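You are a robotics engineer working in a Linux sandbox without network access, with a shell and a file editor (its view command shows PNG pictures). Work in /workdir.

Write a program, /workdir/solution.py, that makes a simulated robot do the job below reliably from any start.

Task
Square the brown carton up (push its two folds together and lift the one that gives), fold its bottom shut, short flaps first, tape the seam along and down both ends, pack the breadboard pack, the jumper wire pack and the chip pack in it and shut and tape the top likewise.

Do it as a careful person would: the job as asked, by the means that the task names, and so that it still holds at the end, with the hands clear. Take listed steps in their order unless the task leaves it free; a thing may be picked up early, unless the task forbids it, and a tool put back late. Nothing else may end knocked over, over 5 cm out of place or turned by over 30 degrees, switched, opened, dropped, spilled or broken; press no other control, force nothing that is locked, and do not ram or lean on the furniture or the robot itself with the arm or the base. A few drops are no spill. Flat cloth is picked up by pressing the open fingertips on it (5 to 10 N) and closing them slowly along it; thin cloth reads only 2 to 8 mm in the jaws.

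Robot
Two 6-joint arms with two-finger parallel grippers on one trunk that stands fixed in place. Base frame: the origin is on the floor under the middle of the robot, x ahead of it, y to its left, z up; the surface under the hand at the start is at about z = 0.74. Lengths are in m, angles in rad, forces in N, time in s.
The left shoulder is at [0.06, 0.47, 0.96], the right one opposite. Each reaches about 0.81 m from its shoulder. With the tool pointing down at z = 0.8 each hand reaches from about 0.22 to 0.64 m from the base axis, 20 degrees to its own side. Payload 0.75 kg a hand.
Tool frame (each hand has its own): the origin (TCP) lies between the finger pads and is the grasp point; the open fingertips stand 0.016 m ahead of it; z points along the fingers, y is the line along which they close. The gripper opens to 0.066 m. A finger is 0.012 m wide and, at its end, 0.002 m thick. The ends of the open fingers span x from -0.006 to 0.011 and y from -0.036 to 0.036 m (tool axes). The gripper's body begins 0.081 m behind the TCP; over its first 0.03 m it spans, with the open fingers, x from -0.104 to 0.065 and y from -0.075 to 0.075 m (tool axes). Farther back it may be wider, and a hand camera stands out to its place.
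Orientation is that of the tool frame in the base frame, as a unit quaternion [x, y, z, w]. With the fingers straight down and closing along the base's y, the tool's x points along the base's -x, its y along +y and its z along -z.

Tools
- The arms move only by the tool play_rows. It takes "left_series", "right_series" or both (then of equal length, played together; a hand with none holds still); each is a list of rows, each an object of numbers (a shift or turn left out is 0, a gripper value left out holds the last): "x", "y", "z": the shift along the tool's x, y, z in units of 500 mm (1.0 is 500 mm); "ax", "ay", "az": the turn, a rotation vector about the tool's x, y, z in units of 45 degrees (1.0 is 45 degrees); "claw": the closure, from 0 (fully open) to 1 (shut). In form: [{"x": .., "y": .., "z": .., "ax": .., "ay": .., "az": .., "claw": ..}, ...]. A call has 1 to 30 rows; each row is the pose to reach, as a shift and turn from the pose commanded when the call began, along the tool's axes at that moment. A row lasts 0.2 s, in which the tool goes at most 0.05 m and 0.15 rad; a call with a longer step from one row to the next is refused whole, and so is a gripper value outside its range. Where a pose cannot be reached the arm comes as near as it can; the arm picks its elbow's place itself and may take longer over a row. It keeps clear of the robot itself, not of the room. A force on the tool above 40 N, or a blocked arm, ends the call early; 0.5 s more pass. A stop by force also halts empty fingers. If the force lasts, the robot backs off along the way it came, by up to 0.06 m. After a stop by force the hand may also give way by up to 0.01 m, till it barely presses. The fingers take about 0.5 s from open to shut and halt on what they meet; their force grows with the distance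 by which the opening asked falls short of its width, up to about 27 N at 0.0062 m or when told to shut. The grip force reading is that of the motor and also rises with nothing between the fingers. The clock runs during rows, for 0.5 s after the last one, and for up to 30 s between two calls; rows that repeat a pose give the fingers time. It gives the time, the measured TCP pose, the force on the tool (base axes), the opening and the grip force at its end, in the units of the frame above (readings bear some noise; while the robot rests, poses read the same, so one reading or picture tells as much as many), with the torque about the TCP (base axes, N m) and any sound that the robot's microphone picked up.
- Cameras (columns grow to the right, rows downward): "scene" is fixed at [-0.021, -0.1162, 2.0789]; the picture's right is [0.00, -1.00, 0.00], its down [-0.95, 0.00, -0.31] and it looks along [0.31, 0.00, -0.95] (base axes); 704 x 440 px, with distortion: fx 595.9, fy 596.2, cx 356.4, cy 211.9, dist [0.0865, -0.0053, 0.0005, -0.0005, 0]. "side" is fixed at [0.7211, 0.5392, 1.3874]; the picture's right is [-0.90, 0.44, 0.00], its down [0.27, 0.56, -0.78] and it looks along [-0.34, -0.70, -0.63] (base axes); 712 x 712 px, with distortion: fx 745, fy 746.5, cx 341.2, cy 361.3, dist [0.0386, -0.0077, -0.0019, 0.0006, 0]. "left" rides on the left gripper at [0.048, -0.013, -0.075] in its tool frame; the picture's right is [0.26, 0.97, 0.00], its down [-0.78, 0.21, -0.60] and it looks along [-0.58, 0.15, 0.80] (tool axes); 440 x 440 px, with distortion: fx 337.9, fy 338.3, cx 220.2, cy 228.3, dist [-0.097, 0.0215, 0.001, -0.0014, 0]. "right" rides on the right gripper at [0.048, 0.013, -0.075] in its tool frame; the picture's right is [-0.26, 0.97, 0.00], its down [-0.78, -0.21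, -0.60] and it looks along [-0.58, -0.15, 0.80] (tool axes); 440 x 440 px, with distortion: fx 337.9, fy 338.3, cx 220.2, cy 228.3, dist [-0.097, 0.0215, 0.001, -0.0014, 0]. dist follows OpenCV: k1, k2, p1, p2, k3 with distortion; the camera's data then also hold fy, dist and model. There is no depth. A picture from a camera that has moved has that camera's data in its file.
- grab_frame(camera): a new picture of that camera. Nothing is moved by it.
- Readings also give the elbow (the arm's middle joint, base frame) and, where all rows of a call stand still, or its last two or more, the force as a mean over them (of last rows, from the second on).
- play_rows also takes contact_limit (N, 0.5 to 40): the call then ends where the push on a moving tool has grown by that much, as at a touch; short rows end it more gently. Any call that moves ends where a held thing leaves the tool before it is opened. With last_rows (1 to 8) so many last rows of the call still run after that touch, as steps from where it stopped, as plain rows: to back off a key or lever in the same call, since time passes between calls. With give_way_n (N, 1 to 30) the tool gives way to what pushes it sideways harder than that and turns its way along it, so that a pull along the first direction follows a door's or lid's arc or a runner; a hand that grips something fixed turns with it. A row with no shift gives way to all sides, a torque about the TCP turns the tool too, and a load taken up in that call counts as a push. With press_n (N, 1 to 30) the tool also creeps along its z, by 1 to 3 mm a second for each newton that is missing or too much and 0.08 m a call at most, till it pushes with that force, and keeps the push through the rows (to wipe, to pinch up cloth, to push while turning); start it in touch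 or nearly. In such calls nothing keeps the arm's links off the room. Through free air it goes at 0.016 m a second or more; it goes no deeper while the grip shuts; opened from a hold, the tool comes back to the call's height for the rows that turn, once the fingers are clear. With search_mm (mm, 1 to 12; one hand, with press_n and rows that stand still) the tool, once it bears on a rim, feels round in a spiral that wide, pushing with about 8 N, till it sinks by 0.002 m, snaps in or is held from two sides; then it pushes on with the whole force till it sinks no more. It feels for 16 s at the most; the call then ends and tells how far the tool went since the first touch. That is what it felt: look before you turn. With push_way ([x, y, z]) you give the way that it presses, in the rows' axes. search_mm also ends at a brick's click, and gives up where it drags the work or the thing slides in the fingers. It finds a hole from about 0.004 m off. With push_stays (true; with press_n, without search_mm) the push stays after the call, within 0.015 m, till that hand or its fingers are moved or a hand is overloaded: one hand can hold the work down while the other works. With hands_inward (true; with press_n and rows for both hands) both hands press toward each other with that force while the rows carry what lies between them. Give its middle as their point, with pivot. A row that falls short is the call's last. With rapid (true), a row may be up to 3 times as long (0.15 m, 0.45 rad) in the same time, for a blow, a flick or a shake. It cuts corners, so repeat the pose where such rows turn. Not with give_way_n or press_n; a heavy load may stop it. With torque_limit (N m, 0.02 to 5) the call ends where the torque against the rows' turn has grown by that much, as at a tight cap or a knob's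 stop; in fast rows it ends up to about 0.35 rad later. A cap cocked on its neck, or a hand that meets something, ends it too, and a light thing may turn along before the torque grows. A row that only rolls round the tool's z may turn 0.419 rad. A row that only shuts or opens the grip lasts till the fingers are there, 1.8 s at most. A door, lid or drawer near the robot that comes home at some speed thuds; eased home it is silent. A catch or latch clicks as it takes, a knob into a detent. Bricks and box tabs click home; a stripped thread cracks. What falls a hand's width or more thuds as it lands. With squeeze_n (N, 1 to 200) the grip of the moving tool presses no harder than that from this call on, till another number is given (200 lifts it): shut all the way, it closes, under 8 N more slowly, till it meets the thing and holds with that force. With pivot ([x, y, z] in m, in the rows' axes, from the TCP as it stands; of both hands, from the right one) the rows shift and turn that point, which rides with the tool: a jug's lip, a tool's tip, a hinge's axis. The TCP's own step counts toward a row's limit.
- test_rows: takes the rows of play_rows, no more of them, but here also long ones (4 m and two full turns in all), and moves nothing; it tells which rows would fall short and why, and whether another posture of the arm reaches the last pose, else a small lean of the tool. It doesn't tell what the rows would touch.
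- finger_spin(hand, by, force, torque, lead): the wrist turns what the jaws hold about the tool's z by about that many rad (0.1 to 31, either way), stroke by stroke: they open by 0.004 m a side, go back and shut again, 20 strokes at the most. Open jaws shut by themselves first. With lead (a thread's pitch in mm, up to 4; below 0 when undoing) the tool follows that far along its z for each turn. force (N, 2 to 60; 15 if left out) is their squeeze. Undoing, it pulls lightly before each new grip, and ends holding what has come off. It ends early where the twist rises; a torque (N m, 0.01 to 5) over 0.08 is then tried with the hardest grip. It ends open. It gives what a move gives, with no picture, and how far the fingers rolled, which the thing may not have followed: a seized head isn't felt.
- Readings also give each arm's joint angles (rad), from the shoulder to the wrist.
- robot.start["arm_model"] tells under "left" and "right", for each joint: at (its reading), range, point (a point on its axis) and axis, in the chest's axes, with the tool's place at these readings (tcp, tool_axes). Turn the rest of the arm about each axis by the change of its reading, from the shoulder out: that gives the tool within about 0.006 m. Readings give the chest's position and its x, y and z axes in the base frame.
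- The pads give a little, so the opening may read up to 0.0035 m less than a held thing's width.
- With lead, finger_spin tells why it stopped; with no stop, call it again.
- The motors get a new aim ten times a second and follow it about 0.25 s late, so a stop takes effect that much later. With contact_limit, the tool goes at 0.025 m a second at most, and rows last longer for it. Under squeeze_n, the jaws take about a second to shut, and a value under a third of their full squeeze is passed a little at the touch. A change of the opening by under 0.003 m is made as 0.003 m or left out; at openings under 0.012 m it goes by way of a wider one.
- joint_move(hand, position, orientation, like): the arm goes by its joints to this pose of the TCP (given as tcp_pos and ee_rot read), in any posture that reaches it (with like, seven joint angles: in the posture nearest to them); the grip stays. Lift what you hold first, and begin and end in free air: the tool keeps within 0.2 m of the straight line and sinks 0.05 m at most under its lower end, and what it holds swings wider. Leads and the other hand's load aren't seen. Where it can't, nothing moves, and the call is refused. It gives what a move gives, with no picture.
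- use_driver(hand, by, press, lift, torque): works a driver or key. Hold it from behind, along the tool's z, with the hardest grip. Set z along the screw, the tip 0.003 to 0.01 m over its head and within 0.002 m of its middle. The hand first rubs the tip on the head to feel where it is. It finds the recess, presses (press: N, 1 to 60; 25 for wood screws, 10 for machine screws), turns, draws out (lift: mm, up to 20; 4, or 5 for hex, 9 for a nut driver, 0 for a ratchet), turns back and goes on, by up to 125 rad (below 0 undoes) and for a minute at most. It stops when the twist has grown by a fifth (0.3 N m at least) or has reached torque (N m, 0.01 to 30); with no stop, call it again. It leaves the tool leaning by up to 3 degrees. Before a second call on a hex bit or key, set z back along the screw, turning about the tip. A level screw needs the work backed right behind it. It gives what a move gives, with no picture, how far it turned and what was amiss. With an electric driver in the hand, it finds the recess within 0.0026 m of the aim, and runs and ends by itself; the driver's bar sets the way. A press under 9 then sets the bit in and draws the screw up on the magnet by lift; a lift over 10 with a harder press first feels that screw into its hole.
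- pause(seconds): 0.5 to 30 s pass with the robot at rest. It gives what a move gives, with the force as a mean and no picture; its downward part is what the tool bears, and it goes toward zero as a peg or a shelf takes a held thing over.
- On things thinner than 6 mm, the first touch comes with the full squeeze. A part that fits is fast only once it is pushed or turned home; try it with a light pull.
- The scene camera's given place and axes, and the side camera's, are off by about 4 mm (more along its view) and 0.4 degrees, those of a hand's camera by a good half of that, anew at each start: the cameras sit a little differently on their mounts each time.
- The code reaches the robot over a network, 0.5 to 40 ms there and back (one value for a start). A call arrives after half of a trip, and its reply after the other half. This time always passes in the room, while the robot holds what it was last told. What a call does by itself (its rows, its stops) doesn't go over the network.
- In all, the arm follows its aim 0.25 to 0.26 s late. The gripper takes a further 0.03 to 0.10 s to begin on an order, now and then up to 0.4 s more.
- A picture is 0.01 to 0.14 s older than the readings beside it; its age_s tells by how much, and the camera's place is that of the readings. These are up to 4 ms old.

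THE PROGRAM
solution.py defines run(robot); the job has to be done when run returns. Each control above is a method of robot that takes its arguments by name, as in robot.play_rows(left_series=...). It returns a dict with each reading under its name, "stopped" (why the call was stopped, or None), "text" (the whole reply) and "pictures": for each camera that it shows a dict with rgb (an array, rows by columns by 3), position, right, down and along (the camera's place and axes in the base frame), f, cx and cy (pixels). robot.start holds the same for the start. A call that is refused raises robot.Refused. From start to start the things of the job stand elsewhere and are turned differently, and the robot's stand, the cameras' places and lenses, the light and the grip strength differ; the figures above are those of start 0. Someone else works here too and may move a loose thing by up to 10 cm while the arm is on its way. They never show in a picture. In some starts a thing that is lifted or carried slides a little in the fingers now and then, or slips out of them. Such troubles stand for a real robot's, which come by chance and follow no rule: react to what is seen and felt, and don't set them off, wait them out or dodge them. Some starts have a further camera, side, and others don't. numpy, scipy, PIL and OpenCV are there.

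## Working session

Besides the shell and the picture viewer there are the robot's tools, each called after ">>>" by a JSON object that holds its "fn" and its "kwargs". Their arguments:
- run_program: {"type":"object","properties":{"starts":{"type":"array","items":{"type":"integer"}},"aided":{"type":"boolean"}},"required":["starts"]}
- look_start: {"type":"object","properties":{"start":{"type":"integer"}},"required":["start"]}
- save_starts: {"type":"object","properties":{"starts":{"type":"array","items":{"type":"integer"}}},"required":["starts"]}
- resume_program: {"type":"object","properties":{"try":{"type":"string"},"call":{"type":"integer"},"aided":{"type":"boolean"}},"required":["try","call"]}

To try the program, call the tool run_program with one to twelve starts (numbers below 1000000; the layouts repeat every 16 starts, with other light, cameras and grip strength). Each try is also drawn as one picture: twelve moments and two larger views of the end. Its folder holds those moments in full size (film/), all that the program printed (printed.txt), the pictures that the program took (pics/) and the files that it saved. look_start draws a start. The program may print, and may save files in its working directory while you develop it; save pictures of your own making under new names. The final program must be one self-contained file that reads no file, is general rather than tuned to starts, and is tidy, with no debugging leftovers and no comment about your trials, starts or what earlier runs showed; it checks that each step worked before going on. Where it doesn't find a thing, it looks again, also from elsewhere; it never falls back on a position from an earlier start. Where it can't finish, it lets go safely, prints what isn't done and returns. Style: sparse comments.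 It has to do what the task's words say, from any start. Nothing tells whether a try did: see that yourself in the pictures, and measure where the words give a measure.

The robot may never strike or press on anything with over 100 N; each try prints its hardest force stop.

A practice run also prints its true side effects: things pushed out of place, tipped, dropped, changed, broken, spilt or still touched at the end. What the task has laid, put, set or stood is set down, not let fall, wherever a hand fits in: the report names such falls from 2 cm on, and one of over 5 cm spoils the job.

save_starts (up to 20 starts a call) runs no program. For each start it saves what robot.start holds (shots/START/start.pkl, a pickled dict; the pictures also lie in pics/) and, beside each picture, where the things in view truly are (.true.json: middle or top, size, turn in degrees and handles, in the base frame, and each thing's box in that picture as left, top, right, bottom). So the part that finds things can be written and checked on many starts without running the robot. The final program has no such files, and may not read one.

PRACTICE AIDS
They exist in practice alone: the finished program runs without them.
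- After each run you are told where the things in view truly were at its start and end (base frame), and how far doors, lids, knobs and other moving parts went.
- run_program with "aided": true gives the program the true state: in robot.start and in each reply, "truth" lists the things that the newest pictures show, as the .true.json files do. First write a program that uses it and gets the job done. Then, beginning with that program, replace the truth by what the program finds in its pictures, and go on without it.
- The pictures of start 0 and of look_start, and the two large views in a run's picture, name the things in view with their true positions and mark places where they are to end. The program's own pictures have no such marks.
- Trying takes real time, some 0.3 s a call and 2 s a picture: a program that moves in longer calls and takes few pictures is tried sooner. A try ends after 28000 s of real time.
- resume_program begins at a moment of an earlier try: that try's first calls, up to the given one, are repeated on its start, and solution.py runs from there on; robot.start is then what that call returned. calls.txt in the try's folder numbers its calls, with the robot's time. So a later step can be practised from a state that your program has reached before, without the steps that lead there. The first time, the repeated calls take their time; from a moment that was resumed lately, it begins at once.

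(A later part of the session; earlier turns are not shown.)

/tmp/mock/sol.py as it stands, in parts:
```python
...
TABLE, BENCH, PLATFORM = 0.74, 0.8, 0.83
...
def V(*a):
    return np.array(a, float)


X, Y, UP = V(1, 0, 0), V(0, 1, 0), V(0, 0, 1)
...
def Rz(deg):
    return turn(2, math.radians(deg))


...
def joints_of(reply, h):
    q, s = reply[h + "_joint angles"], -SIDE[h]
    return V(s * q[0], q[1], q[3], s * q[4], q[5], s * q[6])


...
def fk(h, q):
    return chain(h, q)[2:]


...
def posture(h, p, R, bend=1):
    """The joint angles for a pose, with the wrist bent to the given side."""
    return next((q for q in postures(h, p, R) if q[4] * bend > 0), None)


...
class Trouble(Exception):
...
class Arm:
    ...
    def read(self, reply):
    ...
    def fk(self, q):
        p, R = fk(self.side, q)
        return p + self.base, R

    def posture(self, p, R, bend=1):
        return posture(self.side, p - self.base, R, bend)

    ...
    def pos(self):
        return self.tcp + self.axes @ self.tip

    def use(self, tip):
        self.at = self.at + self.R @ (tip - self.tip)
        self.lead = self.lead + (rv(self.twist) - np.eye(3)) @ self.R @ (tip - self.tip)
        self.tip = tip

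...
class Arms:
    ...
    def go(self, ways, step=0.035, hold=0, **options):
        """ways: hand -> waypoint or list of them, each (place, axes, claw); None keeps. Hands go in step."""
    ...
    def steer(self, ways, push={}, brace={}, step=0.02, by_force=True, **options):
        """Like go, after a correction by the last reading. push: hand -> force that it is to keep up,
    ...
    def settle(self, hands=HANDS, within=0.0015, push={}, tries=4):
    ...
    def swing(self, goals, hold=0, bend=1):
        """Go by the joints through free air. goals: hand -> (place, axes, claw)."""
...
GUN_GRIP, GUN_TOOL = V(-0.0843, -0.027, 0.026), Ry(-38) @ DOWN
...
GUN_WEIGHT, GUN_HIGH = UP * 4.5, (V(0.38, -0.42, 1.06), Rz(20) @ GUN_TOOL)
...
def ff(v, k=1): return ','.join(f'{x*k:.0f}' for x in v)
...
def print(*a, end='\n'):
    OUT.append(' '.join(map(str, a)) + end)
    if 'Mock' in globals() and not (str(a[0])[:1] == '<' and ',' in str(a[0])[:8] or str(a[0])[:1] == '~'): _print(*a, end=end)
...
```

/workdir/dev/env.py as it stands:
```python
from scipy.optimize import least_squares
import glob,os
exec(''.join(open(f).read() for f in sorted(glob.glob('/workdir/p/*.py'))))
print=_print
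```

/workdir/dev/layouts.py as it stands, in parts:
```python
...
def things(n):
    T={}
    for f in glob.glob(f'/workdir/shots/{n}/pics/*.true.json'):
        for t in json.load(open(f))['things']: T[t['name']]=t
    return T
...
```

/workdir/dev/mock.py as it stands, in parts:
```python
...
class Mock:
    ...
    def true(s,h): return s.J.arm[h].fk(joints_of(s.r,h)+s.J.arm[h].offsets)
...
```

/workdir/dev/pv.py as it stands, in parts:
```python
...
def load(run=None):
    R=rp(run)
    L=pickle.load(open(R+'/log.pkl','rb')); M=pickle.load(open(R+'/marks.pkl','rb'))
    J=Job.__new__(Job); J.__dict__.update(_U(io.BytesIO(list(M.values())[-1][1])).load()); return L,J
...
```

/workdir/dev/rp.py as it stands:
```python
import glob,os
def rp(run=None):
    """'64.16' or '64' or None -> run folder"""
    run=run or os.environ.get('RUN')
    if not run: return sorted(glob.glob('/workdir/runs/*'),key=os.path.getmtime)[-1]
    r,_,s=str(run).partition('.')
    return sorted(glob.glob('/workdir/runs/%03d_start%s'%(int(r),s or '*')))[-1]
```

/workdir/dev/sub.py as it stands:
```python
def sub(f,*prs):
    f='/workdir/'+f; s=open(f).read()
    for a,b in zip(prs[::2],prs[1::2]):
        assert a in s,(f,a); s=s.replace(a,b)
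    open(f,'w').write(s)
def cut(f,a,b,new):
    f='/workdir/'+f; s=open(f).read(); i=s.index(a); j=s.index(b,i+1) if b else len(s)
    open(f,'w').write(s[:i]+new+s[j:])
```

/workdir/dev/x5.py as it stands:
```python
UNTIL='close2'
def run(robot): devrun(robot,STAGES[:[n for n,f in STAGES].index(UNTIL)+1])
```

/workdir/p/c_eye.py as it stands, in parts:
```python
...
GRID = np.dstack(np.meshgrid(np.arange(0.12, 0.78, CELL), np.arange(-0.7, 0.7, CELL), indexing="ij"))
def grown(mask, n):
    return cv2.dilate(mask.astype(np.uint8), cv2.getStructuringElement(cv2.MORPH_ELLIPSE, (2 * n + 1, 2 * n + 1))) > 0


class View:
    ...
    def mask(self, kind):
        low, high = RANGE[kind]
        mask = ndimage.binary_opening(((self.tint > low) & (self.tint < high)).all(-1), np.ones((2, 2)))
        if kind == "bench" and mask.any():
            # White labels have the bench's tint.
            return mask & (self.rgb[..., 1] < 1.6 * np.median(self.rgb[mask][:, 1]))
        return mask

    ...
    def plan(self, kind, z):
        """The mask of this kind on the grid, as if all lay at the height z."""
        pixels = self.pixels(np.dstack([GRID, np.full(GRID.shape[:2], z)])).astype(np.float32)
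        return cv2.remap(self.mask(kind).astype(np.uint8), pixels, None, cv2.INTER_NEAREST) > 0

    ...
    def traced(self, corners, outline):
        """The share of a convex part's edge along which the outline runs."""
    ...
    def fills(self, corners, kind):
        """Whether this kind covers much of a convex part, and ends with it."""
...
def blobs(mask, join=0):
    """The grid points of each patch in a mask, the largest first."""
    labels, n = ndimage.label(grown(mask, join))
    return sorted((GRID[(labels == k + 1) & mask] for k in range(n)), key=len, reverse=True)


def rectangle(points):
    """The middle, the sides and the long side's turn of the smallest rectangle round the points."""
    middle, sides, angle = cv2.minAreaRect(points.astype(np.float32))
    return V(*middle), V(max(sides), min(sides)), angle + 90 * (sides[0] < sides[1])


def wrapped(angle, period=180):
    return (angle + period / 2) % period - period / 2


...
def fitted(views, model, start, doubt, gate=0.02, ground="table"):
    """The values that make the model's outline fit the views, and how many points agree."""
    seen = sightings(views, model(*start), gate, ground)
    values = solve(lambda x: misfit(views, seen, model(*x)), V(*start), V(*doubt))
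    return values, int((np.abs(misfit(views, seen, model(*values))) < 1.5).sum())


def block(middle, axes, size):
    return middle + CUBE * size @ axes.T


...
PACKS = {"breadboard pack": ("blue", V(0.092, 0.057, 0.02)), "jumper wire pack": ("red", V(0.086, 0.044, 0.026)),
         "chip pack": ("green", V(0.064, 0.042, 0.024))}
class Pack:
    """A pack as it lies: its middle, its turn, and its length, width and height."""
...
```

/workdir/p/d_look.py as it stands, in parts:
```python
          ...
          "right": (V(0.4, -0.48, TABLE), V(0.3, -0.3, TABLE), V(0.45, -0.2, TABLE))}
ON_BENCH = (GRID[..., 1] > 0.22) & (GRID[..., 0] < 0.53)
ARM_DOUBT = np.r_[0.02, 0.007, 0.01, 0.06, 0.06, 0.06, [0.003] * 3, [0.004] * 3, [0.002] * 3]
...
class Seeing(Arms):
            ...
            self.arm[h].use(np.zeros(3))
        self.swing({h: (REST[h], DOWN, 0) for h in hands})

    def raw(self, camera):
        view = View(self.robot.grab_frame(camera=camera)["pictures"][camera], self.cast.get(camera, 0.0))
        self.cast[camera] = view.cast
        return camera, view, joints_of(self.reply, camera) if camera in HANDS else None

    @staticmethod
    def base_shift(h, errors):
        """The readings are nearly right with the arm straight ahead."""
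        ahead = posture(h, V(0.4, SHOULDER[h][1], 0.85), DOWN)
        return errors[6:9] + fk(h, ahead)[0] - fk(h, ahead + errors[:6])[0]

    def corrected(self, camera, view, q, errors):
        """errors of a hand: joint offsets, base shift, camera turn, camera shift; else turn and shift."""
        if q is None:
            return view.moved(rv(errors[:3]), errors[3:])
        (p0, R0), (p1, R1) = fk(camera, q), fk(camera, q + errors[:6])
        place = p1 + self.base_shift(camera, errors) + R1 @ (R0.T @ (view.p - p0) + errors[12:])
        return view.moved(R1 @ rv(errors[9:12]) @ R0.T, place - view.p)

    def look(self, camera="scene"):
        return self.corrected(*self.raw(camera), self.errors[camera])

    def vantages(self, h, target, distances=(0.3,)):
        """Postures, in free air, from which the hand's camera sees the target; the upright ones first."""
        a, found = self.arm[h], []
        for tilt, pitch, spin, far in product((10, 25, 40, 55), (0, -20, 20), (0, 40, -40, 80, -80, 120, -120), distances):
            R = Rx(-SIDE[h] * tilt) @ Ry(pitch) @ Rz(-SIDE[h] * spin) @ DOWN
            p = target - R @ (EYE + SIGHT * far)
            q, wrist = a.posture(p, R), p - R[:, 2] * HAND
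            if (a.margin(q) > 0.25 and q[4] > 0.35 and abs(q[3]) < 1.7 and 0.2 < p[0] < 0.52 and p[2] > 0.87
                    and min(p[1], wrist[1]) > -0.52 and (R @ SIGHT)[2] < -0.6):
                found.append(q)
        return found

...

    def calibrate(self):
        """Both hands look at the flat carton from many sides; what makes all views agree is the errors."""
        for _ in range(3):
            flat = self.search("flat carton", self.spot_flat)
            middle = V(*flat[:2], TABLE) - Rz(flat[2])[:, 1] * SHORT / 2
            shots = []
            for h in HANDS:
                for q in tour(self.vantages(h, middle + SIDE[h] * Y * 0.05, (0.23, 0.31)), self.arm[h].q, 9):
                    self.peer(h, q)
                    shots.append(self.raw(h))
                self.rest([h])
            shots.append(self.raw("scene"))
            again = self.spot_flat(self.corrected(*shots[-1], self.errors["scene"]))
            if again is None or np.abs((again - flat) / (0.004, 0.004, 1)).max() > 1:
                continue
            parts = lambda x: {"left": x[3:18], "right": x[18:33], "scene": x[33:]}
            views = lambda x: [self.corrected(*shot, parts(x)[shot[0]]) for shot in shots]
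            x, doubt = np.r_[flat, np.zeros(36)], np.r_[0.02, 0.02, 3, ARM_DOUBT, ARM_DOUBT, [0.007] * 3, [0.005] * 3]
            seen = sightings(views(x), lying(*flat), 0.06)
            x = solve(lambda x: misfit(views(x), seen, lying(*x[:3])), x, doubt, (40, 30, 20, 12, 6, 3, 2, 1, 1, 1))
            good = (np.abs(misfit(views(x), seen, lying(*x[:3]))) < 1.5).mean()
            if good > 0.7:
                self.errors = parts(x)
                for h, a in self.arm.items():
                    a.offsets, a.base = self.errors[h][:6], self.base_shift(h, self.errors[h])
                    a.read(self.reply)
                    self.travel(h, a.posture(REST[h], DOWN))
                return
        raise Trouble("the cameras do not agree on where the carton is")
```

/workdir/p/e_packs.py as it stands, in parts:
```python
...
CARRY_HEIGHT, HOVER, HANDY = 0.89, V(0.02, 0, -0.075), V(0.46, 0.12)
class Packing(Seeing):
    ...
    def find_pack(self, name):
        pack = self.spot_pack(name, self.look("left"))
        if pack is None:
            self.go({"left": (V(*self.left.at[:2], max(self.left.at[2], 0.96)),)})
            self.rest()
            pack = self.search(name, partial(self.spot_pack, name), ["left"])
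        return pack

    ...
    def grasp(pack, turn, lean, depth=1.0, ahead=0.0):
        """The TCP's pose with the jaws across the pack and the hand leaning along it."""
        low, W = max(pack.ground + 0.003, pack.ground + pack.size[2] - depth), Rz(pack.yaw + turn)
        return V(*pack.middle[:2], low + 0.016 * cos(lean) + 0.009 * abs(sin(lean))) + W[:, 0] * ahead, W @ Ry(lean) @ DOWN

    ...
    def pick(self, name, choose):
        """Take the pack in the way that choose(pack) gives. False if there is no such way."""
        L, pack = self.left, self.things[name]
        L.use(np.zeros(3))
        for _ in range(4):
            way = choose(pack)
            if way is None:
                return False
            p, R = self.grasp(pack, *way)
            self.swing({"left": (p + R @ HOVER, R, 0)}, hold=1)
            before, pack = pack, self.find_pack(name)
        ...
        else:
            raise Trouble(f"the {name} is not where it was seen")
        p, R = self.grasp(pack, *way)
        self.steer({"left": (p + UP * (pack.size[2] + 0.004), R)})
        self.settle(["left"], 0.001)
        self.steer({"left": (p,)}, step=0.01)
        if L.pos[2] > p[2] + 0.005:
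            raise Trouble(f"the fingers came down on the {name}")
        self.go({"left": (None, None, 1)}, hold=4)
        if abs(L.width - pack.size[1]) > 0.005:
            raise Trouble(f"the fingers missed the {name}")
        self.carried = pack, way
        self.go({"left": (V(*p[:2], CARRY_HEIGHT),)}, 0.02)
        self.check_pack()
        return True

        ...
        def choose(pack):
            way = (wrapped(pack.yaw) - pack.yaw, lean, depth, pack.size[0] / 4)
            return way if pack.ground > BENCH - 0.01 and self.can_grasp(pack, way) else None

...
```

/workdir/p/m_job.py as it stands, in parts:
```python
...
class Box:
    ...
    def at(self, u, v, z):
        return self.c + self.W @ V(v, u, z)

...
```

View /workdir/v/m.png

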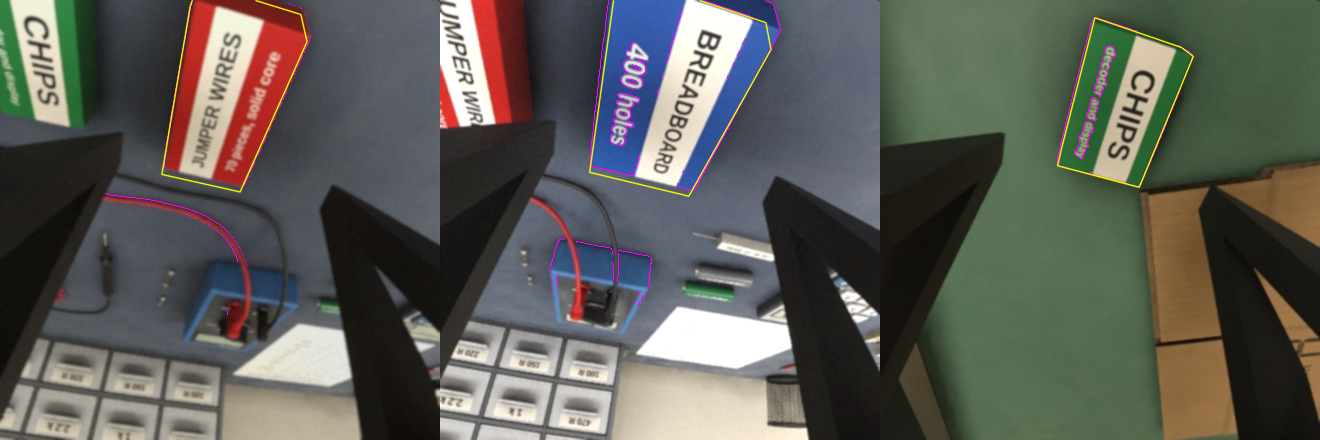

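```bash
cd /workdir; python3 - <<'E'
exec(open('dev/sub.py').read())
sub('p/c_eye.py','return mask & (self.rgb[..., 1] < 1.6 * np.median(self.rgb[mask][:, 1]))','return mask & ~grown(self.rgb[..., 1] > 1.7 * np.median(self.rgb[mask][:, 1]), 2)')
cut('p/d_look.py','    @staticmethod\n    def spot_pack','    def calibrate','''    @staticmethod
    def spot_pack(name, view):
        kind, size = PACKS[name]
        best, found = 0.4, None
        for (ground, z, area), (join, gate) in product((("table", TABLE, ON_TABLE), ("bench", BENCH, ON_BENCH)), ((7, 0.03), (1, 0.012))):
            outline = view.outline(kind, ground)
            for points in blobs(view.plan(kind, z + size[2]) & area, join)[:4]:
                middle, sides, yaw = rectangle(points)
                for lie, start in product((size, size[[0, 2, 1]], size[[1, 2, 0]]), (yaw, yaw + 90)):
                    if len(points) < 60 or sides[0] > size[0] + 0.05 or best > (0.8 if lie is size else 0.6):
                        break
                    model = lambda x, y, turn: {kind: block(V(x, y, z + lie[2] / 2), Rz(turn), lie)[None]}
                    pose = fitted([view], model, (*middle, start), (0.015, 0.015, 20), gate, ground)[0]
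                    (x, y, turn), _ = fitted([view], model, pose, (0.005, 0.005, 5), 0.005, ground)
                    corners = model(x, y, turn)[kind][0]
                    score = view.traced(corners, outline) * (1 if lie is size else 0.8)
                    if score > best and view.fills(corners, kind):
                        best, found = score, Pack(name, V(x, y, z + lie[2] / 2), turn, lie)
        return found

''')
sub('p/d_look.py','ON_BENCH = (GRID[..., 1] > 0.22) & (GRID[..., 0] < 0.53)','ON_TABLE, ON_BENCH = np.abs(GRID[..., 1] + 0.04) < 0.28, (GRID[..., 1] > 0.22) & (GRID[..., 0] < 0.53)')
E
(python3 dev/packs2.py left,scene 64.16 64.17 > /tmp/o1 &  python3 dev/packs2.py left,scene 64.18 64.19 > /tmp/o2; wait); cat /tmp/o1 /tmp/o2 | cut -c1-90
```

```text
64.16 96 scene brea BAD 4,-12,18 0 64,356 False
64.16 112 scene brea BAD 4,-3,0 0 64,356 False
64.16 202 scene chip MISS 375,391,812 138,319
64.17 80 scene brea MISS 377,563,810 12,360
64.17 100 left chip BAD -19,-7,0 90 49,382 False
64.17 131 scene brea MISS 377,563,810 12,360
64.17 148 scene brea MISS 377,563,810 12,360
64.17 159 scene brea MISS 377,563,810 12,360
64.17 211 scene brea MISS 377,563,810 12,360
64.17 213 scene brea MISS 377,563,810 12,360
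64.17 240 scene brea MISS 377,563,810 12,360
64.17 240 scene chip MISS 377,391,812 108,330
64.17 295 scene brea MISS 377,563,810 12,360
64.17 356 scene brea MISS 377,563,810 12,360
64.17 377 scene brea MISS 377,563,810 12,360
64.17 377 scene jump MISS 378,477,813 60,344
64.17 377 scene chip MISS 377,391,812 108,330
64.17 411 scene brea MISS 377,563,810 12,360
64.17 411 scene chip MISS 377,391,812 108,330
64.17 432 left jump MISS 378,477,813 36,64
64.17 452 scene brea MISS 382,9,754 304,269
64.17 460 left chip MISS 377,391,812 39,55
64.17 463 scene brea MISS 382,9,754 304,269
64.17 499 left chip MISS 377,391,812 38,44
69 [[ 2.1831  4.5694 22.432 ]
 [ 0.3625  0.9855 89.9135]] 0.4687226759420859
64.18 106 scene jump MISS 378,476,813 60,220
64.18 170 scene chip MISS 374,390,812 101,222
64.18 197 scene chip MISS 374,390,812 101,222
64.18 468 scene jump MISS 378,476,813 60,220
64.18 468 scene chip MISS 374,390,812 101,222
64.18 502 scene chip MISS 374,390,812 101,222
64.18 523 left jump MISS 378,476,813 31,57
64.18 536 scene jump MISS 378,476,813 60,220
64.18 547 left jump MISS 378,476,813 19,21
64.18 566 scene brea MISS 382,8,754 283,223
64.18 566 scene jump MISS 378,476,813 60,220
64.18 574 left chip MISS 374,390,812 38,44
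64.18 584 scene brea MISS 382,8,754 283,223
64.18 595 scene brea MISS 382,8,754 283,223
64.18 614 scene brea MISS 382,8,754 283,223
64.18 625 scene brea MISS 382,8,754 283,223
64.18 625 scene chip MISS 373,11,802 279,223
64.18 633 scene brea MISS 382,8,754 283,223
64.18 633 scene chip MISS 373,11,802 279,223
64.18 645 scene brea MISS 372,8,754 283,227
64.18 645 scene chip MISS 363,11,802 279,227
64.18 692 scene brea MISS 347,-159,753 356,238
64.18 692 scene chip MISS 325,-165,801 359,244
64.18 698 scene brea MISS 347,-158,753 356,238
64.18 698 scene chip MISS 325,-165,801 359,244
64.18 748 scene brea MISS 344,-140,754 348,239
64.18 748 scene chip MISS 323,-147,802 351,245
64.19 71 left chip BAD -4,-17,0 0 251,70 True
64.19 404 scene chip MISS 374,391,812 204,361
64.19 459 left jump MISS 374,477,813 41,55
64.19 482 left jump MISS 374,471,813 25,55
64.19 508 left jump MISS 374,471,813 26,22
64.19 524 scene brea MISS 384,9,754 378,278
64.19 529 scene brea MISS 384,9,754 378,278
64.19 540 scene brea MISS 384,9,754 378,278
64.19 552 scene brea MISS 384,9,754 378,278
64.19 557 scene brea MISS 384,9,754 378,278
64.19 567 scene brea MISS 384,9,754 378,278
64.19 578 scene brea MISS 384,9,754 378,278
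64.19 578 scene chip MISS 378,14,802 378,281
64.19 583 scene brea MISS 384,9,754 378,278
64.19 583 scene chip MISS 378,14,802 378,281
64.19 589 scene brea MISS 384,9,754 378,278
64.19 589 scene chip MISS 378,14,802 378,281
64.19 601 scene brea MISS 376,10,753 379,281
64.19 601 scene chip MISS 369,15,801 379,285
64.19 606 scene brea MISS 376,10,753 379,281
64.19 606 scene chip MISS 369,15,801 379,285
64.19 648 scene brea MISS 344,-155,753 453,265
64.19 648 scene chip MISS 328,-159,801 463,270
64.19 702 scene brea MISS 342,-141,754 448,268
64.19 702 scene chip MISS 326,-145,801 457,273
64.19 712 scene brea MISS 342,-141,753 447,268
64.19 712 scene chip MISS 326,-145,801 457,273
64.19 762 scene brea MISS 338,-126,754 442,273
64.19 762 scene chip MISS 322,-131,802 452,278
64.19 772 scene brea MISS 338,-126,753 442,273
64.19 772 scene chip MISS 322,-131,801 452,278
64.19 825 scene brea MISS 335,-115,754 438,276
64.19 825 scene chip MISS 319,-120,802 448,281
64.19 830 scene brea MISS 335,-115,754 438,276
64.19 830 scene chip MISS 319,-120,802 448,281
64.19 835 scene brea MISS 335,-115,753 438,276
64.19 835 scene chip MISS 320,-120,801 448,281
64.19 858 scene brea MISS 335,-116,753 439,276
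64.19 858 scene chip MISS 320,-121,801 448,281
116 [[ 1.938   4.1332 17.4248]
 [ 0.4737  1.3379  2.846 ]] 0.3937249212819137
```

```bash
cd /workdir; python3 - <<'E'
exec(open('dev/sub.py').read())
cut('p/e_packs.py','        L, pack = self.left, self.things[name]','        self.go({"left": (None, None, 1)}, hold=4)','''        L, pack, steady = self.left, self.things[name], False
        for _ in range(4):
            way = choose(pack)
            if way is None:
                return False
            p, R = self.grasp(pack, *way)
            L.use(np.zeros(3))
            self.swing({"left": (p + R @ HOVER, R, 0)}, hold=1)
            if steady:
                break
            before, pack = pack, self.find_pack(name)
            pack.yaw = before.yaw + wrapped(pack.yaw - before.yaw)
            self.things[name] = pack
            steady = np.linalg.norm(pack.middle - before.middle) < 0.012 and abs(pack.yaw - before.yaw) < 10
            if steady and np.linalg.norm(L.at - p) < 0.09:
                break
            self.go({"left": (V(*L.at[:2], max(L.at[2], CARRY_HEIGHT)),)})
        else:
            raise Trouble(f"the {name} is not where it was seen")
        p, R = self.grasp(pack, *way)
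        self.steer({"left": (p + UP * (pack.size[2] + 0.004), R)})
        self.settle(["left"], 0.001)
        self.steer({"left": (p,)}, step=0.01)
        if L.pos[2] > p[2] + 0.005 and L.push[2] < -8:
            raise Trouble(f"the fingers came down on the {name}")
        self.settle(["left"], 0.004, tries=1)
''')
import pickle,glob
for R in sorted(glob.glob('runs/*'))[35:]:
    try: L=pickle.load(open(R+'/log.pkl','rb'))
    except Exception as e: continue
    x=[(e[1],e[2]) for e in L if e[0]=='pic' and 0.018<e[3].get('right_width',0)<0.03]
    if x: print(R,x[:12])
E
```

```text
runs/040_start6 [(127, 'side'), (129, 'side')]
runs/041_start6 [(132, 'side'), (134, 'side')]
runs/042_start6 [(129, 'side'), (131, 'side'), (133, 'side'), (134, 'scene')]
runs/043_start6 [(139, 'side'), (142, 'side'), (145, 'scene'), (150, 'side'), (151, 'scene')]
runs/044_start6 [(139, 'side'), (143, 'side'), (151, 'side'), (152, 'scene'), (154, 'side'), (158, 'side'), (162, 'side'), (166, 'side'), (170, 'side'), (173, 'side')]
runs/045_start6 [(150, 'side'), (154, 'side'), (156, 'side'), (161, 'side'), (165, 'side'), (169, 'side'), (173, 'side'), (176, 'side')]
runs/046_start6 [(182, 'side')]
runs/047_start6 [(163, 'left'), (164, 'side'), (165, 'scene')]
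runs/048_start6 [(166, 'right'), (171, 'side')]
runs/049_start6 [(151, 'left'), (156, 'side'), (159, 'side'), (162, 'side'), (165, 'side'), (168, 'side')]
runs/050_start2 [(28, 'scene'), (30, 'scene'), (36, 'scene'), (42, 'scene'), (48, 'scene'), (54, 'scene')]
runs/050_start7 [(28, 'scene'), (30, 'scene'), (36, 'scene'), (42, 'scene'), (48, 'scene'), (54, 'scene')]
runs/053_start7 [(224, 'side')]
runs/056_start7 [(230, 'scene')]
runs/063_start7 [(474, 'scene')]
```

```bash
cd /workdir; python3 - <<'E'
import pickle,cv2,numpy as np
ims=[]
for R,n in (('048_start6',166),('056_start7',230),('053_start7',224)):
    for e in pickle.load(open(f'runs/{R}/log.pkl','rb')):
        if e[0]=='pic' and e[1]==n: a=np.asarray(e[4]['rgb'],np.uint8)[...,::-1]; ims.append(cv2.resize(a,(a.shape[1]*400//a.shape[0],400)))
cv2.imwrite('v/m.png',np.hstack(ims))
E
```

```text
(no output)
```

View /workdir/v/m.png

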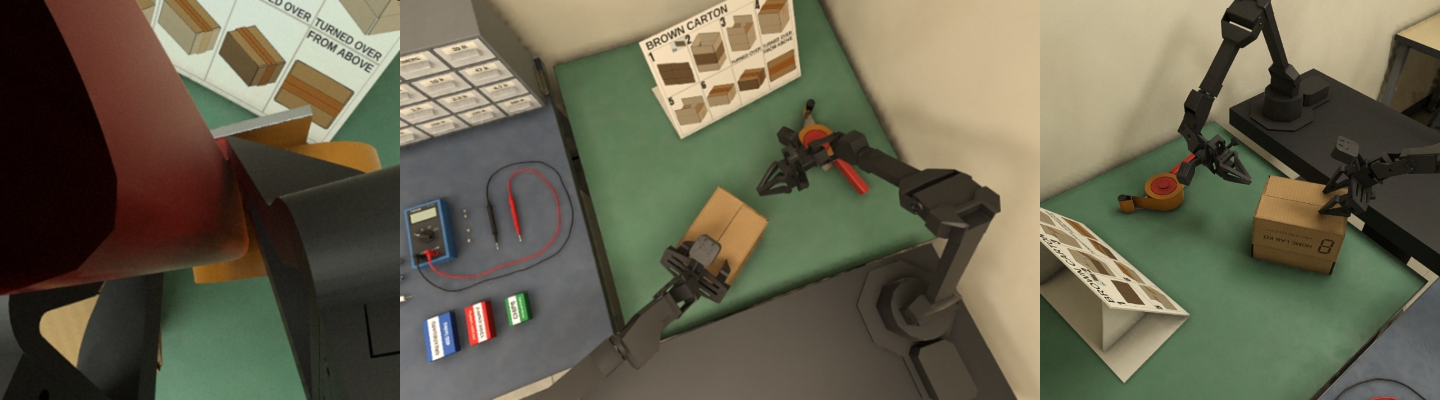

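```bash
cd /workdir; cat > /tmp/a.py <<'E'
exec(open('dev/pv.py').read())
for a,n in (('64.16',273),('64.19',848),('64.17',310),('64.18',267)):
    L,J=load(a); R=J.right
    e=[e for e in L if e[0]=='move' and e[3]==n][0]; e2=[e for e in L if e[0]=='move' and e[3]==n+1][0]
    q0=joints_of(e[2],'right')+R.offsets; q1=R.posture(*GUN_HIGH); print(a,np.round(q0,2),np.round(q1,2),'stop',np.round(joints_of(e2[2],'right')+R.offsets,2))
    for s in (0,.25,.5,.75,1):
        p,Q=R.fk(q0+(q1-q0)*s); G=Q@GUN_TOOL.T; c=p-G@GUN_GRIP
        print('  ',ff(p,1e3),'roll',ff(c,1e3),'yaw %.0f tilt %.0f'%(math.degrees(math.atan2(G[1,0],G[0,0])),math.degrees(math.acos(G[2,2]))))
import json
for n in range(16):
    T={}
    for f in glob.glob(f'/workdir/shots/{n}/pics/*.true.json'): T.update({t['name']:t for t in json.load(open(f))['things']})
    s=pickle.load(open(f'/workdir/shots/{n}/start.pkl','rb')); v=View(s['pictures']['scene']); m=v.plan('table',TABLE)
    ys=[GRID[i,:,1][m[i]].min() for i in range(len(GRID)) if m[i].any()]; xs=GRID[...,0][m&(GRID[...,1]<-0.2)]
    g=T.get('red tape gun'); print(n,g and (g['centre'][:2],g['yaw']),'edge %.3f'%np.percentile(ys,15),'x %.3f %.3f'%(xs.min(),xs.max()))
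E
python3 /tmp/a.py; cat dev/mock.py dev/hooks.py | wc
```

```text
64.16 [-0.2   0.14  2.66 -0.44 -0.34  0.22] [ 0.02 -0.5   2.19  0.27  0.84 -0.44] stop [-0.07 -0.23  2.38 -0.03  0.34 -0.16]
   381,-503,810 roll 464,-473,785 yaw 2 tilt 1
   407,-515,861 roll 491,-490,832 yaw 1 tilt 7
   418,-503,921 roll 500,-476,890 yaw 3 tilt 8
   410,-469,988 roll 489,-432,957 yaw 9 tilt 5
   380,-420,1060 roll 450,-366,1034 yaw 20 tilt 0
64.19 [-0.19  0.41  2.09 -1.82 -0.43  1.23] [ 0.03 -0.52  2.19  0.26  0.85 -0.43] stop [ 0.02 -0.51  2.19  0.22  0.82 -0.4 ]
   518,-472,809 roll 576,-406,782 yaw 31 tilt 0
   553,-513,916 roll 631,-468,898 yaw 18 tilt 20
   520,-534,990 roll 607,-508,971 yaw 7 tilt 24
   456,-504,1026 roll 540,-477,999 yaw 5 tilt 15
   380,-420,1060 roll 450,-366,1034 yaw 20 tilt 0
64.17 [-0.34  0.35  2.27 -1.34 -0.35  0.87] [ 0.03 -0.52  2.2   0.26  0.84 -0.43] stop [ 0.03 -0.52  2.2   0.26  0.85 -0.44]
   478,-544,807 roll 555,-499,783 yaw 12 tilt 1
   499,-570,891 roll 584,-542,868 yaw 5 tilt 15
   479,-559,959 roll 566,-540,933 yaw 0 tilt 18
   439,-506,1009 roll 521,-479,979 yaw 4 tilt 11
   380,-420,1060 roll 450,-366,1034 yaw 20 tilt 0
64.18 [-0.45  0.13  2.66 -1.09 -0.42  0.52] [ 0.03 -0.53  2.2   0.26  0.84 -0.43] stop [ 0.03 -0.53  2.21  0.25  0.85 -0.45]
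   367,-535,810 roll 445,-493,784 yaw 10 tilt 0
   406,-571,868 roll 489,-545,837 yaw 4 tilt 14
   420,-562,931 roll 504,-542,899 yaw 1 tilt 17
   413,-508,991 roll 495,-479,959 yaw 5 tilt 11
   380,-420,1060 roll 450,-366,1034 yaw 20 tilt 0
0 ([0.428, -0.483], 2.0) edge -0.630 x 0.198 0.778
1 ([0.521, -0.517], 12.0) edge -0.683 x 0.188 0.778
2 ([0.414, -0.511], 10.0) edge -0.670 x 0.184 0.778
3 None edge -0.640 x 0.168 0.778
4 ([0.414, -0.461], 10.0) edge -0.626 x 0.186 0.778
5 ([0.494, -0.435], 28.0) edge -0.632 x 0.194 0.778
6 ([0.502, -0.425], 23.0) edge -0.630 x 0.192 0.778
7 ([0.499, -0.485], 15.0) edge -0.686 x 0.170 0.778
8 None edge -0.644 x 0.182 0.778
9 ([0.434, -0.502], 10.0) edge -0.632 x 0.190 0.778
10 ([0.468, -0.469], 9.0) edge -0.624 x 0.182 0.778
11 ([0.362, -0.434], 8.0) edge -0.620 x 0.186 0.778
12 ([0.493, -0.441], 13.0) edge -0.632 x 0.180 0.778
13 ([0.424, -0.537], 16.0) edge -0.676 x 0.234 0.778
14 ([0.441, -0.464], -1.0) edge -0.640 x 0.234 0.778
15 ([0.44, -0.52], 25.0) edge -0.680 x 0.178 0.778
    157     665   11343
```

```bash
cd /workdir; cat dev/mock.py dev/hooks.py dev/all.sh
```

```text
# dry run of p/*.py + experiment on a kinematic mock: python3 dev/mock.py dev/x.py START[,START..] [v]
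import sys,os,io,contextlib,traceback,pickle,json,glob,time
from scipy.optimize import least_squares
SRC=''.join(open(f).read() for f in sorted(glob.glob('/workdir/p/*.py')))+'RESUME=None\n'+open(sys.argv[1]).read()
os.makedirs('/tmp/mock',exist_ok=True); open('/tmp/mock/sol.py','w').write(SRC); exec(compile(SRC,'/tmp/mock/sol.py','exec')); os.chdir('/tmp/mock')
class Refused(Exception): pass
def col(kind,g=110): x,y=TINT[kind]*(1.3 if kind in('red','blue','green') else 1); return (g*math.exp(x),g,g*math.exp(y))
GUNPTS=np.vstack([[V(0.054*cos(a),0.054*sin(a),z) for a in range(0,360,20) for z in (-.025,.025)],[V(0.108+0.0125*cos(a),-0.0575+0.0125*sin(a),z) for a in range(0,360,45) for z in(-.028,.028)],block(V(-0.1243,-0.0258,0),np.eye(3),(0.128,0.021,0.028))])
class Mock:
    Refused=Refused
    def __init__(s,n):
        s.start=pickle.load(open(f'/workdir/shots/{n%16}/start.pkl','rb')); s.r={k:v for k,v in s.start.items() if k!='pictures'}; T={}
        for f in glob.glob(f'/workdir/shots/{n%16}/pics/*.true.json'): T.update({t['name']:t for t in json.load(open(f))['things']})
        g=T.get('red tape gun'); G=Rz(g['yaw'] if g else 35 if n%16==3 else 10); t=T['brown carton']
        s.obj={k:[V(*T[k]['centre']),Rz(T[k]['yaw'])] for k in PACKS}
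        s.obj['gun']=[V(*g['centre'])+G@V(.0367,.0113,0) if g else V(.545,-.395,.769) if n%16==3 else V(.45,-.455,.769),G]
        s.lie(*t['centre'][:2],t['yaw']+90,2.2); s.flaps=dict(bottom=(0,)*4,top=(0,)*4)
        s.lay=n%16; s.edge=0.17 if n%16 in(1,2,13) else 0.22; rng=np.random.default_rng(n)
        s.off={h:np.r_[0,0,0,rng.choice([-1,1],3)*0.1] for h in HANDS}; s.held={}; s.P={}; s.warn={}; s.stage=''; s.calls=0; s.pics=0; s.J=None
        s.r.update(stopped=None,text='',truth=[])
        for h in HANDS: s.P[h]=fk(h,joints_of(s.r,h))
    def lie(s,x,y,yaw,shear): W=Rz(yaw); s.shear=shear; s.obj['box']=[V(x,y,TABLE+BOARD)+W@V(0,-cos(shear),sin(shear))*SHORT/2,W]
    def low(s,k,v,lim):
        if v<lim: k=s.stage+getattr(s,'sfx','')+':'+k; s.warn[k]=min(s.warn.get(k,(9,0)),(v,s.J.robot.n+1))
    def true(s,h): return s.J.arm[h].fk(joints_of(s.r,h)+s.J.arm[h].offsets)
    def set(s,h,p,R,like=None):
        q0=joints_of(s.r,h); q=ik(h,p,R,q0 if like is None else like); assert margin(q)>0,(h,p,q); g=-SIDE[h]
        if like is None: s.low(h[0]+'sing',abs(q[4])+getattr(s,'swing',0),0.17); s.low(h[0]+'jump',-np.abs(q-q0).max(),-0.45)
        s.P[h]=(p,R); s.r[h+'_tcp_pos']=list(p); s.r[h+'_ee_rot']=list(Rot.from_matrix(R).as_quat()); s.r[h+'_joint angles']=[g*q[0],q[1],0,q[2],g*q[3],q[4],g*q[5]]
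        p,R=s.true(h); s.low(h[0]+'lim',s.J.arm[h].margin(q+s.J.arm[h].offsets),0.06); s.low(h[0]+'lean',-np.linalg.norm(rlog(s.J.arm[h].aim[1].T@s.J.arm[h].R))*0.0573,-0.003)
        if h in s.held: k,a,b=s.held[h]; s.obj[k]=[p+R@a,R@b]
    def cloud(s,h):
        p,R=s.true(h); H=HAND_POINTS.copy(); f=np.arange(len(H))<112; H[f,1]-=np.sign(H[f,1])*(0.066-s.r[h+'_width'])/2; P=p+H@R.T
        el,wr=chain(h,joints_of(s.r,h))[1][2:4]; P=np.vstack([P]+[el+(wr-el)*t+CUBE*0.05 for t in np.linspace(0,1,7)])
        P=np.vstack([P,p+(V(0.012,0,-0.19)+CUBE*(0.1,0.07,0.06))@R.T])
        if s.held.get(h,[0])[0]=='gun': P=np.vstack([P,s.obj['gun'][0]+GUNPTS@s.obj['gun'][1].T])
        return P
    def check(s):
        e=getattr(s.J,'carton',None); s.sfx='2' if e and (e.end=='top') else ''
        C={h:s.cloud(h) for h in HANDS}; s.low('hands',KDTree(C['left']).query(C['right'])[0].min(),0.015)
        for h,P in C.items():
            x,y,z=P.T; k=h[0]; body=P[112:len(HAND_POINTS)+56]
            s.low(k+'table',body[:,2].min()-TABLE,0.004); s.low(k+'wall',y.min()+0.02+[.63,.644,.67,.638,.628,.632,.63,.686,.642,.632,.624,.62,.63,.676,.638,.68][s.lay],0.01)
            s.low(k+'bench',np.maximum(s.edge+0.05-y,z-BENCH).min(),0.001); s.low(k+'platform',np.maximum(x-0.19,z-0.835).min(),0.01)
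            s.low(k+'leaflet',np.max([0.57-x,z-0.745-(x-0.57)*1.2,z-0.88,y-0.12,-0.42-y,x*0+(s.stage=="clear_table")],0).min(),0.0)
            for name,(c,R) in s.obj.items():
                if name in PACKS and s.held.get(h,[0])[0]!=name: s.low(k+name[:4],-(PACKS[name][1]/2-np.abs((P-c)@R)).min(1).max(),0.002)
            if 'right' not in s.held or s.held['right'][0]!='gun':
                l=(P-s.obj['gun'][0])@s.obj['gun'][1]; s.low(k+'gun',np.maximum(np.hypot(l[:,0],l[:,1])-0.055,l[:,2]-0.029).min(),0.005)
            c,W=s.obj['box']; parts=carton(c,W,s.shear,**s.flaps); d=9
            for b in parts:
                ax=np.array([b[4]-b[0],b[2]-b[0],b[1]-b[0]]); n=np.linalg.norm(ax,axis=1); d=min(d,(np.abs((body-b.mean(0))@(ax.T/n))-n/2).max(1).min())
            s.low(k+'box',d,0.003)
    def claw(s,h,c):
        w=0.066*(1-c); p,R=s.true(h)
        if h not in s.held:
            for k,(m,A) in s.obj.items():
                wide,at=(PACKS[k][1][1],m) if k in PACKS else (0.022,m+A@V(-0.0837,-0.0258,0)) if k=='gun' else (9,m+1)
                if np.linalg.norm(at-p)<0.03 and w<wide<=s.r[h+'_width']: s.held[h]=(k,R.T@(m-p),R.T@A); s.r[h+'_width']=wide; return
        elif w>s.r[h+'_width']:
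            k=s.held.pop(h)[0]
            if k in PACKS and s.obj[k][0][1]>0.25: s.obj[k][0][2]=BENCH+PACKS[k][1][2]/2
        if h not in s.held: s.r[h+'_width']=max(w,0.0037*(s.stage.startswith('long')))
    def play_rows(s,**kw):
        S={h:(kw[h+'_series'],*s.P[h]) for h in HANDS if kw.get(h+'_series')}; n=len(next(iter(S.values()))[0]); assert n<=30; s.calls+=1
        for i in range(n):
            for h,(rows,p0,R0) in S.items():
                r=rows[i]; p=p0+R0@V(*[r.get(k,0) for k in 'xyz'])*0.5; R=R0@rv(V(*[r.get('a'+k,0) for k in 'xyz'])*math.pi/4)
                assert np.linalg.norm(p-s.P[h][0])<0.0501; s.set(h,p,R)
                if 'claw' in r: s.claw(h,r['claw'])
            if 'fast' not in sys.argv: s.check()
        s.r['time_s']+=0.5+0.2*n; s.r['heard']='rip, rip' if s.stage.startswith('tape') else None
        return dict(s.r)
    def joint_move(s,hand,position,orientation,like=None):
        q0,q1=joints_of(s.r,hand),joints_of({hand+'_joint angles':like},hand); s.calls+=1
        for t in np.linspace(0.05,1,20):
            q=q0+(q1-q0)*t; s.set(hand,*fk(hand,q),q)
            if 'fast' not in sys.argv: s.check()
        return dict(s.r)
    def pause(s,seconds): return dict(s.r)
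    def grab_frame(s,camera):
        s.pics+=1; d=dict(s.start['pictures'][camera]); d['dist']=[0]*5; A=np.column_stack([d[k] for k in('right','down','along')]); e=V(*d['position'])
        if camera in HANDS:
            p0,R0=fk(camera,joints_of(s.start,camera)); p,R=s.P[camera]; A=R@R0.T@A; e=p+R@R0.T@(e-p0)
            d.update(position=e,right=A[:,0],down=A[:,1],along=A[:,2]); p1,R1=s.true(camera); A=R1@R.T@A; e=p1+R1@R.T@(e-p)
        im=np.full(d['rgb'].shape,(60,56,48),np.uint8); H,Wd=im.shape[:2]; u,v=np.meshgrid(np.arange(Wd),np.arange(H)); ray=np.dstack([(u-d['cx'])/d['f'],(v-d['cy'])/d['fy'],u*0+1])@A.T
        for kind,z,lo,hi in (('table',TABLE,(0.2,-0.64),(0.9,s.edge)),('bench',BENCH,(0.22,s.edge+0.05),(0.47,1.2))):
            P=e[:2]+ray[...,:2]*((z-e[2])/np.minimum(ray[...,2:],-1e-3)); im[((P>lo)&(P<hi)).all(-1)]=col(kind)
        parts=[(col('card',140),b) for b in carton(*s.obj['box'],s.shear,**s.flaps)]+[(col(PACKS[k][0],50),block(*s.obj[k],PACKS[k][1])) for k in PACKS]
        parts+=[(col(k,60),s.obj['gun'][0]+(b[0]-UP*0.769)@s.obj['gun'][1].T) for k,b in gun(0,0,0).items()]
        for c,b in sorted(parts,key=lambda t:-np.linalg.norm(t[1].mean(0)-e)):
            l=(b-e)@A
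            if l[:,2].min()>0.02: cv2.fillConvexPoly(im,cv2.convexHull(np.round((l[:,:2]/l[:,2:]*(d['f'],d['fy'])+(d['cx'],d['cy']))*16).astype(np.int32)),c,cv2.LINE_8,4)
        d['rgb']=im; return dict(pictures={camera:d},truth=[])
SAG*=0; RUB*=0; STIFF*=1e3
_read=Arm.read
def read(a,r): _read(a,r); a.push=getattr(a,'pressed',np.zeros(3))
Arm.read=read
def feel(J,hands,way=-UP,force=5,far=0.04,step=0):
    J.go({h:(J.arm[h].at+way*(0.012 if far>0.03 else 0.004),) for h in hands}); return {h:J.arm[h].pos for h in hands}
Arms.feel=feel
_swing=Arms.swing
def swing(J,*a,**k): M.swing=1; _swing(J,*a,**k); M.swing=0
Arms.swing=swing
def hook(name,after=None,before=None):
    if not hasattr(Job,name): return
    old=getattr(Job,name)
    def new(J,*a,**k):
        M.J=J; keep=M.stage; M.stage=name.replace('fold_','') if name not in('drag','carry','travel') else keep
        if before: before(J,*a,**k)
        r=old(J,*a,**k)
        if after: after(J,*a,**k)
        M.stage=keep; return r
    setattr(Job,name,new)
def cal(J):
    M.J=J
    for h,a in J.arm.items(): J.errors[h][:6]=a.offsets=M.off[h]; a.base=J.base_shift(h,J.errors[h]); a.read(J.reply); J.travel(h,a.posture(REST[h],DOWN))
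Job.calibrate=cal
exec(open('/workdir/dev/hooks.py').read())
for n in map(int,sys.argv[2].split(',')) if sys.argv[2]!='all' else range(16):
    M=Mock(n); o=io.StringIO(); t0=time.time()
    with contextlib.redirect_stdout(o): run(M)
    o=o.getvalue(); print(n,f"t={M.r['time_s']:.0f} calls {M.calls} pics {M.pics}",*[l for l in o.splitlines() if l.startswith(('EXC','Not','!!'))],' '.join(f'{k}={v*(100 if k[-3:] in("ing","lim","ump") else 1000):.0f}@{n}' for k,(v,n) in M.warn.items()))
    if 'v' in sys.argv: print(o)
def dragged(J,moves,**k):
    if len(moves)==2: M.lie(*FLAT_AT[:2],0,2.2)
    else:
        a,b=moves['left']; k=min(PACKS,key=lambda k:np.linalg.norm(M.obj[k][0]-a)); M.obj[k][0]=M.obj[k][0]+b-a; print('drag',k)
def setbox(b): M.obj['box']=[b.c-UP*HIGH/2,b.W@Ry(-90)]; M.shear=90; M.flaps=dict(bottom=(90*(b.end=='top'),)*4,top=b.flaps); M.b=b
def carried(J,way,*a,**k):
    M.n=getattr(M,'n',0)+1
    if M.n>3: M.obj['box'][0]=V(2,2,0)
def clasped(*a,**k): M.n=0
def unc(J): setbox({'stand':Box('bottom',*TURN_AT-(.028,0),0),'slide':getattr(M,'goal',0),'flip':Box('top',*TURN_AT,0)}[M.stage])
def hook2(name,before):
    old=getattr(Job,name)
    def new(J,*a,**k): before(J,*a,**k); return old(J,*a,**k)
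    setattr(Job,name,new)
def taped(J,b): M.taped=getattr(M,'taped',[])+[b.end]
Box.tape_in=lambda b,views: 1.0*(b.end in getattr(M,'taped',[]) and b.end==M.b.end)
def packed(J,name,box):
    c=M.obj[name][0]
    if np.linalg.norm(c[:2]-box.c[:2])<0.05: c[:]=2,1,0; return True
Job.packed=packed
hook('travel'); hook('drag',dragged); hook('clear_table'); hook('place_flat'); hook('square',lambda J:M.lie(*FLAT_AT[:2],0,84)); hook('around'); hook('retreat')
hook2('carry',carried); hook2('clasp',clasped); hook2('unclasp',unc); hook('stand'); hook('slide',None,lambda J,b,g:setattr(M,'goal',Box(g.end,*g.c[:2],g.yaw,90,*M.b.flaps))); hook('flip'); hook('load'); hook('tape',taped); hook('take_gun'); hook('return_gun')
old_unm=Job.unmoved
def unm(J,c):
    old_unm(J,c)
    if M.stage=='short': setbox(Box(c.end,*M.b.c[:2],M.b.yaw,90,0,72,0,72))
Job.unmoved=unm; hook('fold_short')
old_pinch=Job.pinch_flap
def pinch(J,h,b,*a):
    if h=='left': setbox(Box(b.end,*NEAR_AT,90,90,90,0,90))
    old_pinch(J,h,b,*a)
    setbox(Box(b.end,*b.c[:2],b.yaw,90,90,90,90,90) if h=='left' else Box(b.end,*FOLD_AT,90,0,90,0,90))
Job.pinch_flap=pinch; hook('fold_long',lambda J,f,g:(setbox(Box(f.end,*g.c[:2],g.yaw,90,90,90,90,90)),print('Not',ff(g.c[:2],1e3),g.yaw)))
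cd /workdir; (python3 dev/mock.py ${1:-dev/x5.py} 0,1,2,3,4,5,6,7 > /tmp/o1.txt & python3 dev/mock.py ${1:-dev/x5.py} 8,9,10,11,12,13,14,15 > /tmp/o2.txt; wait); cat /tmp/o1.txt /tmp/o2.txt | sed 's/ long2\?:[lr]box=-\?[0-9]@[0-9]*//g; s/calls.*pics [0-9]*//; s/ clear_table:l\(chip\|brea\|jump\)=-\?[0-9]@[0-9]*//g; s/ tape2\?:hands=1[0-9]@[0-9]*//g; s/(.new., [0-9]*), //g' | cut -c1-400
```

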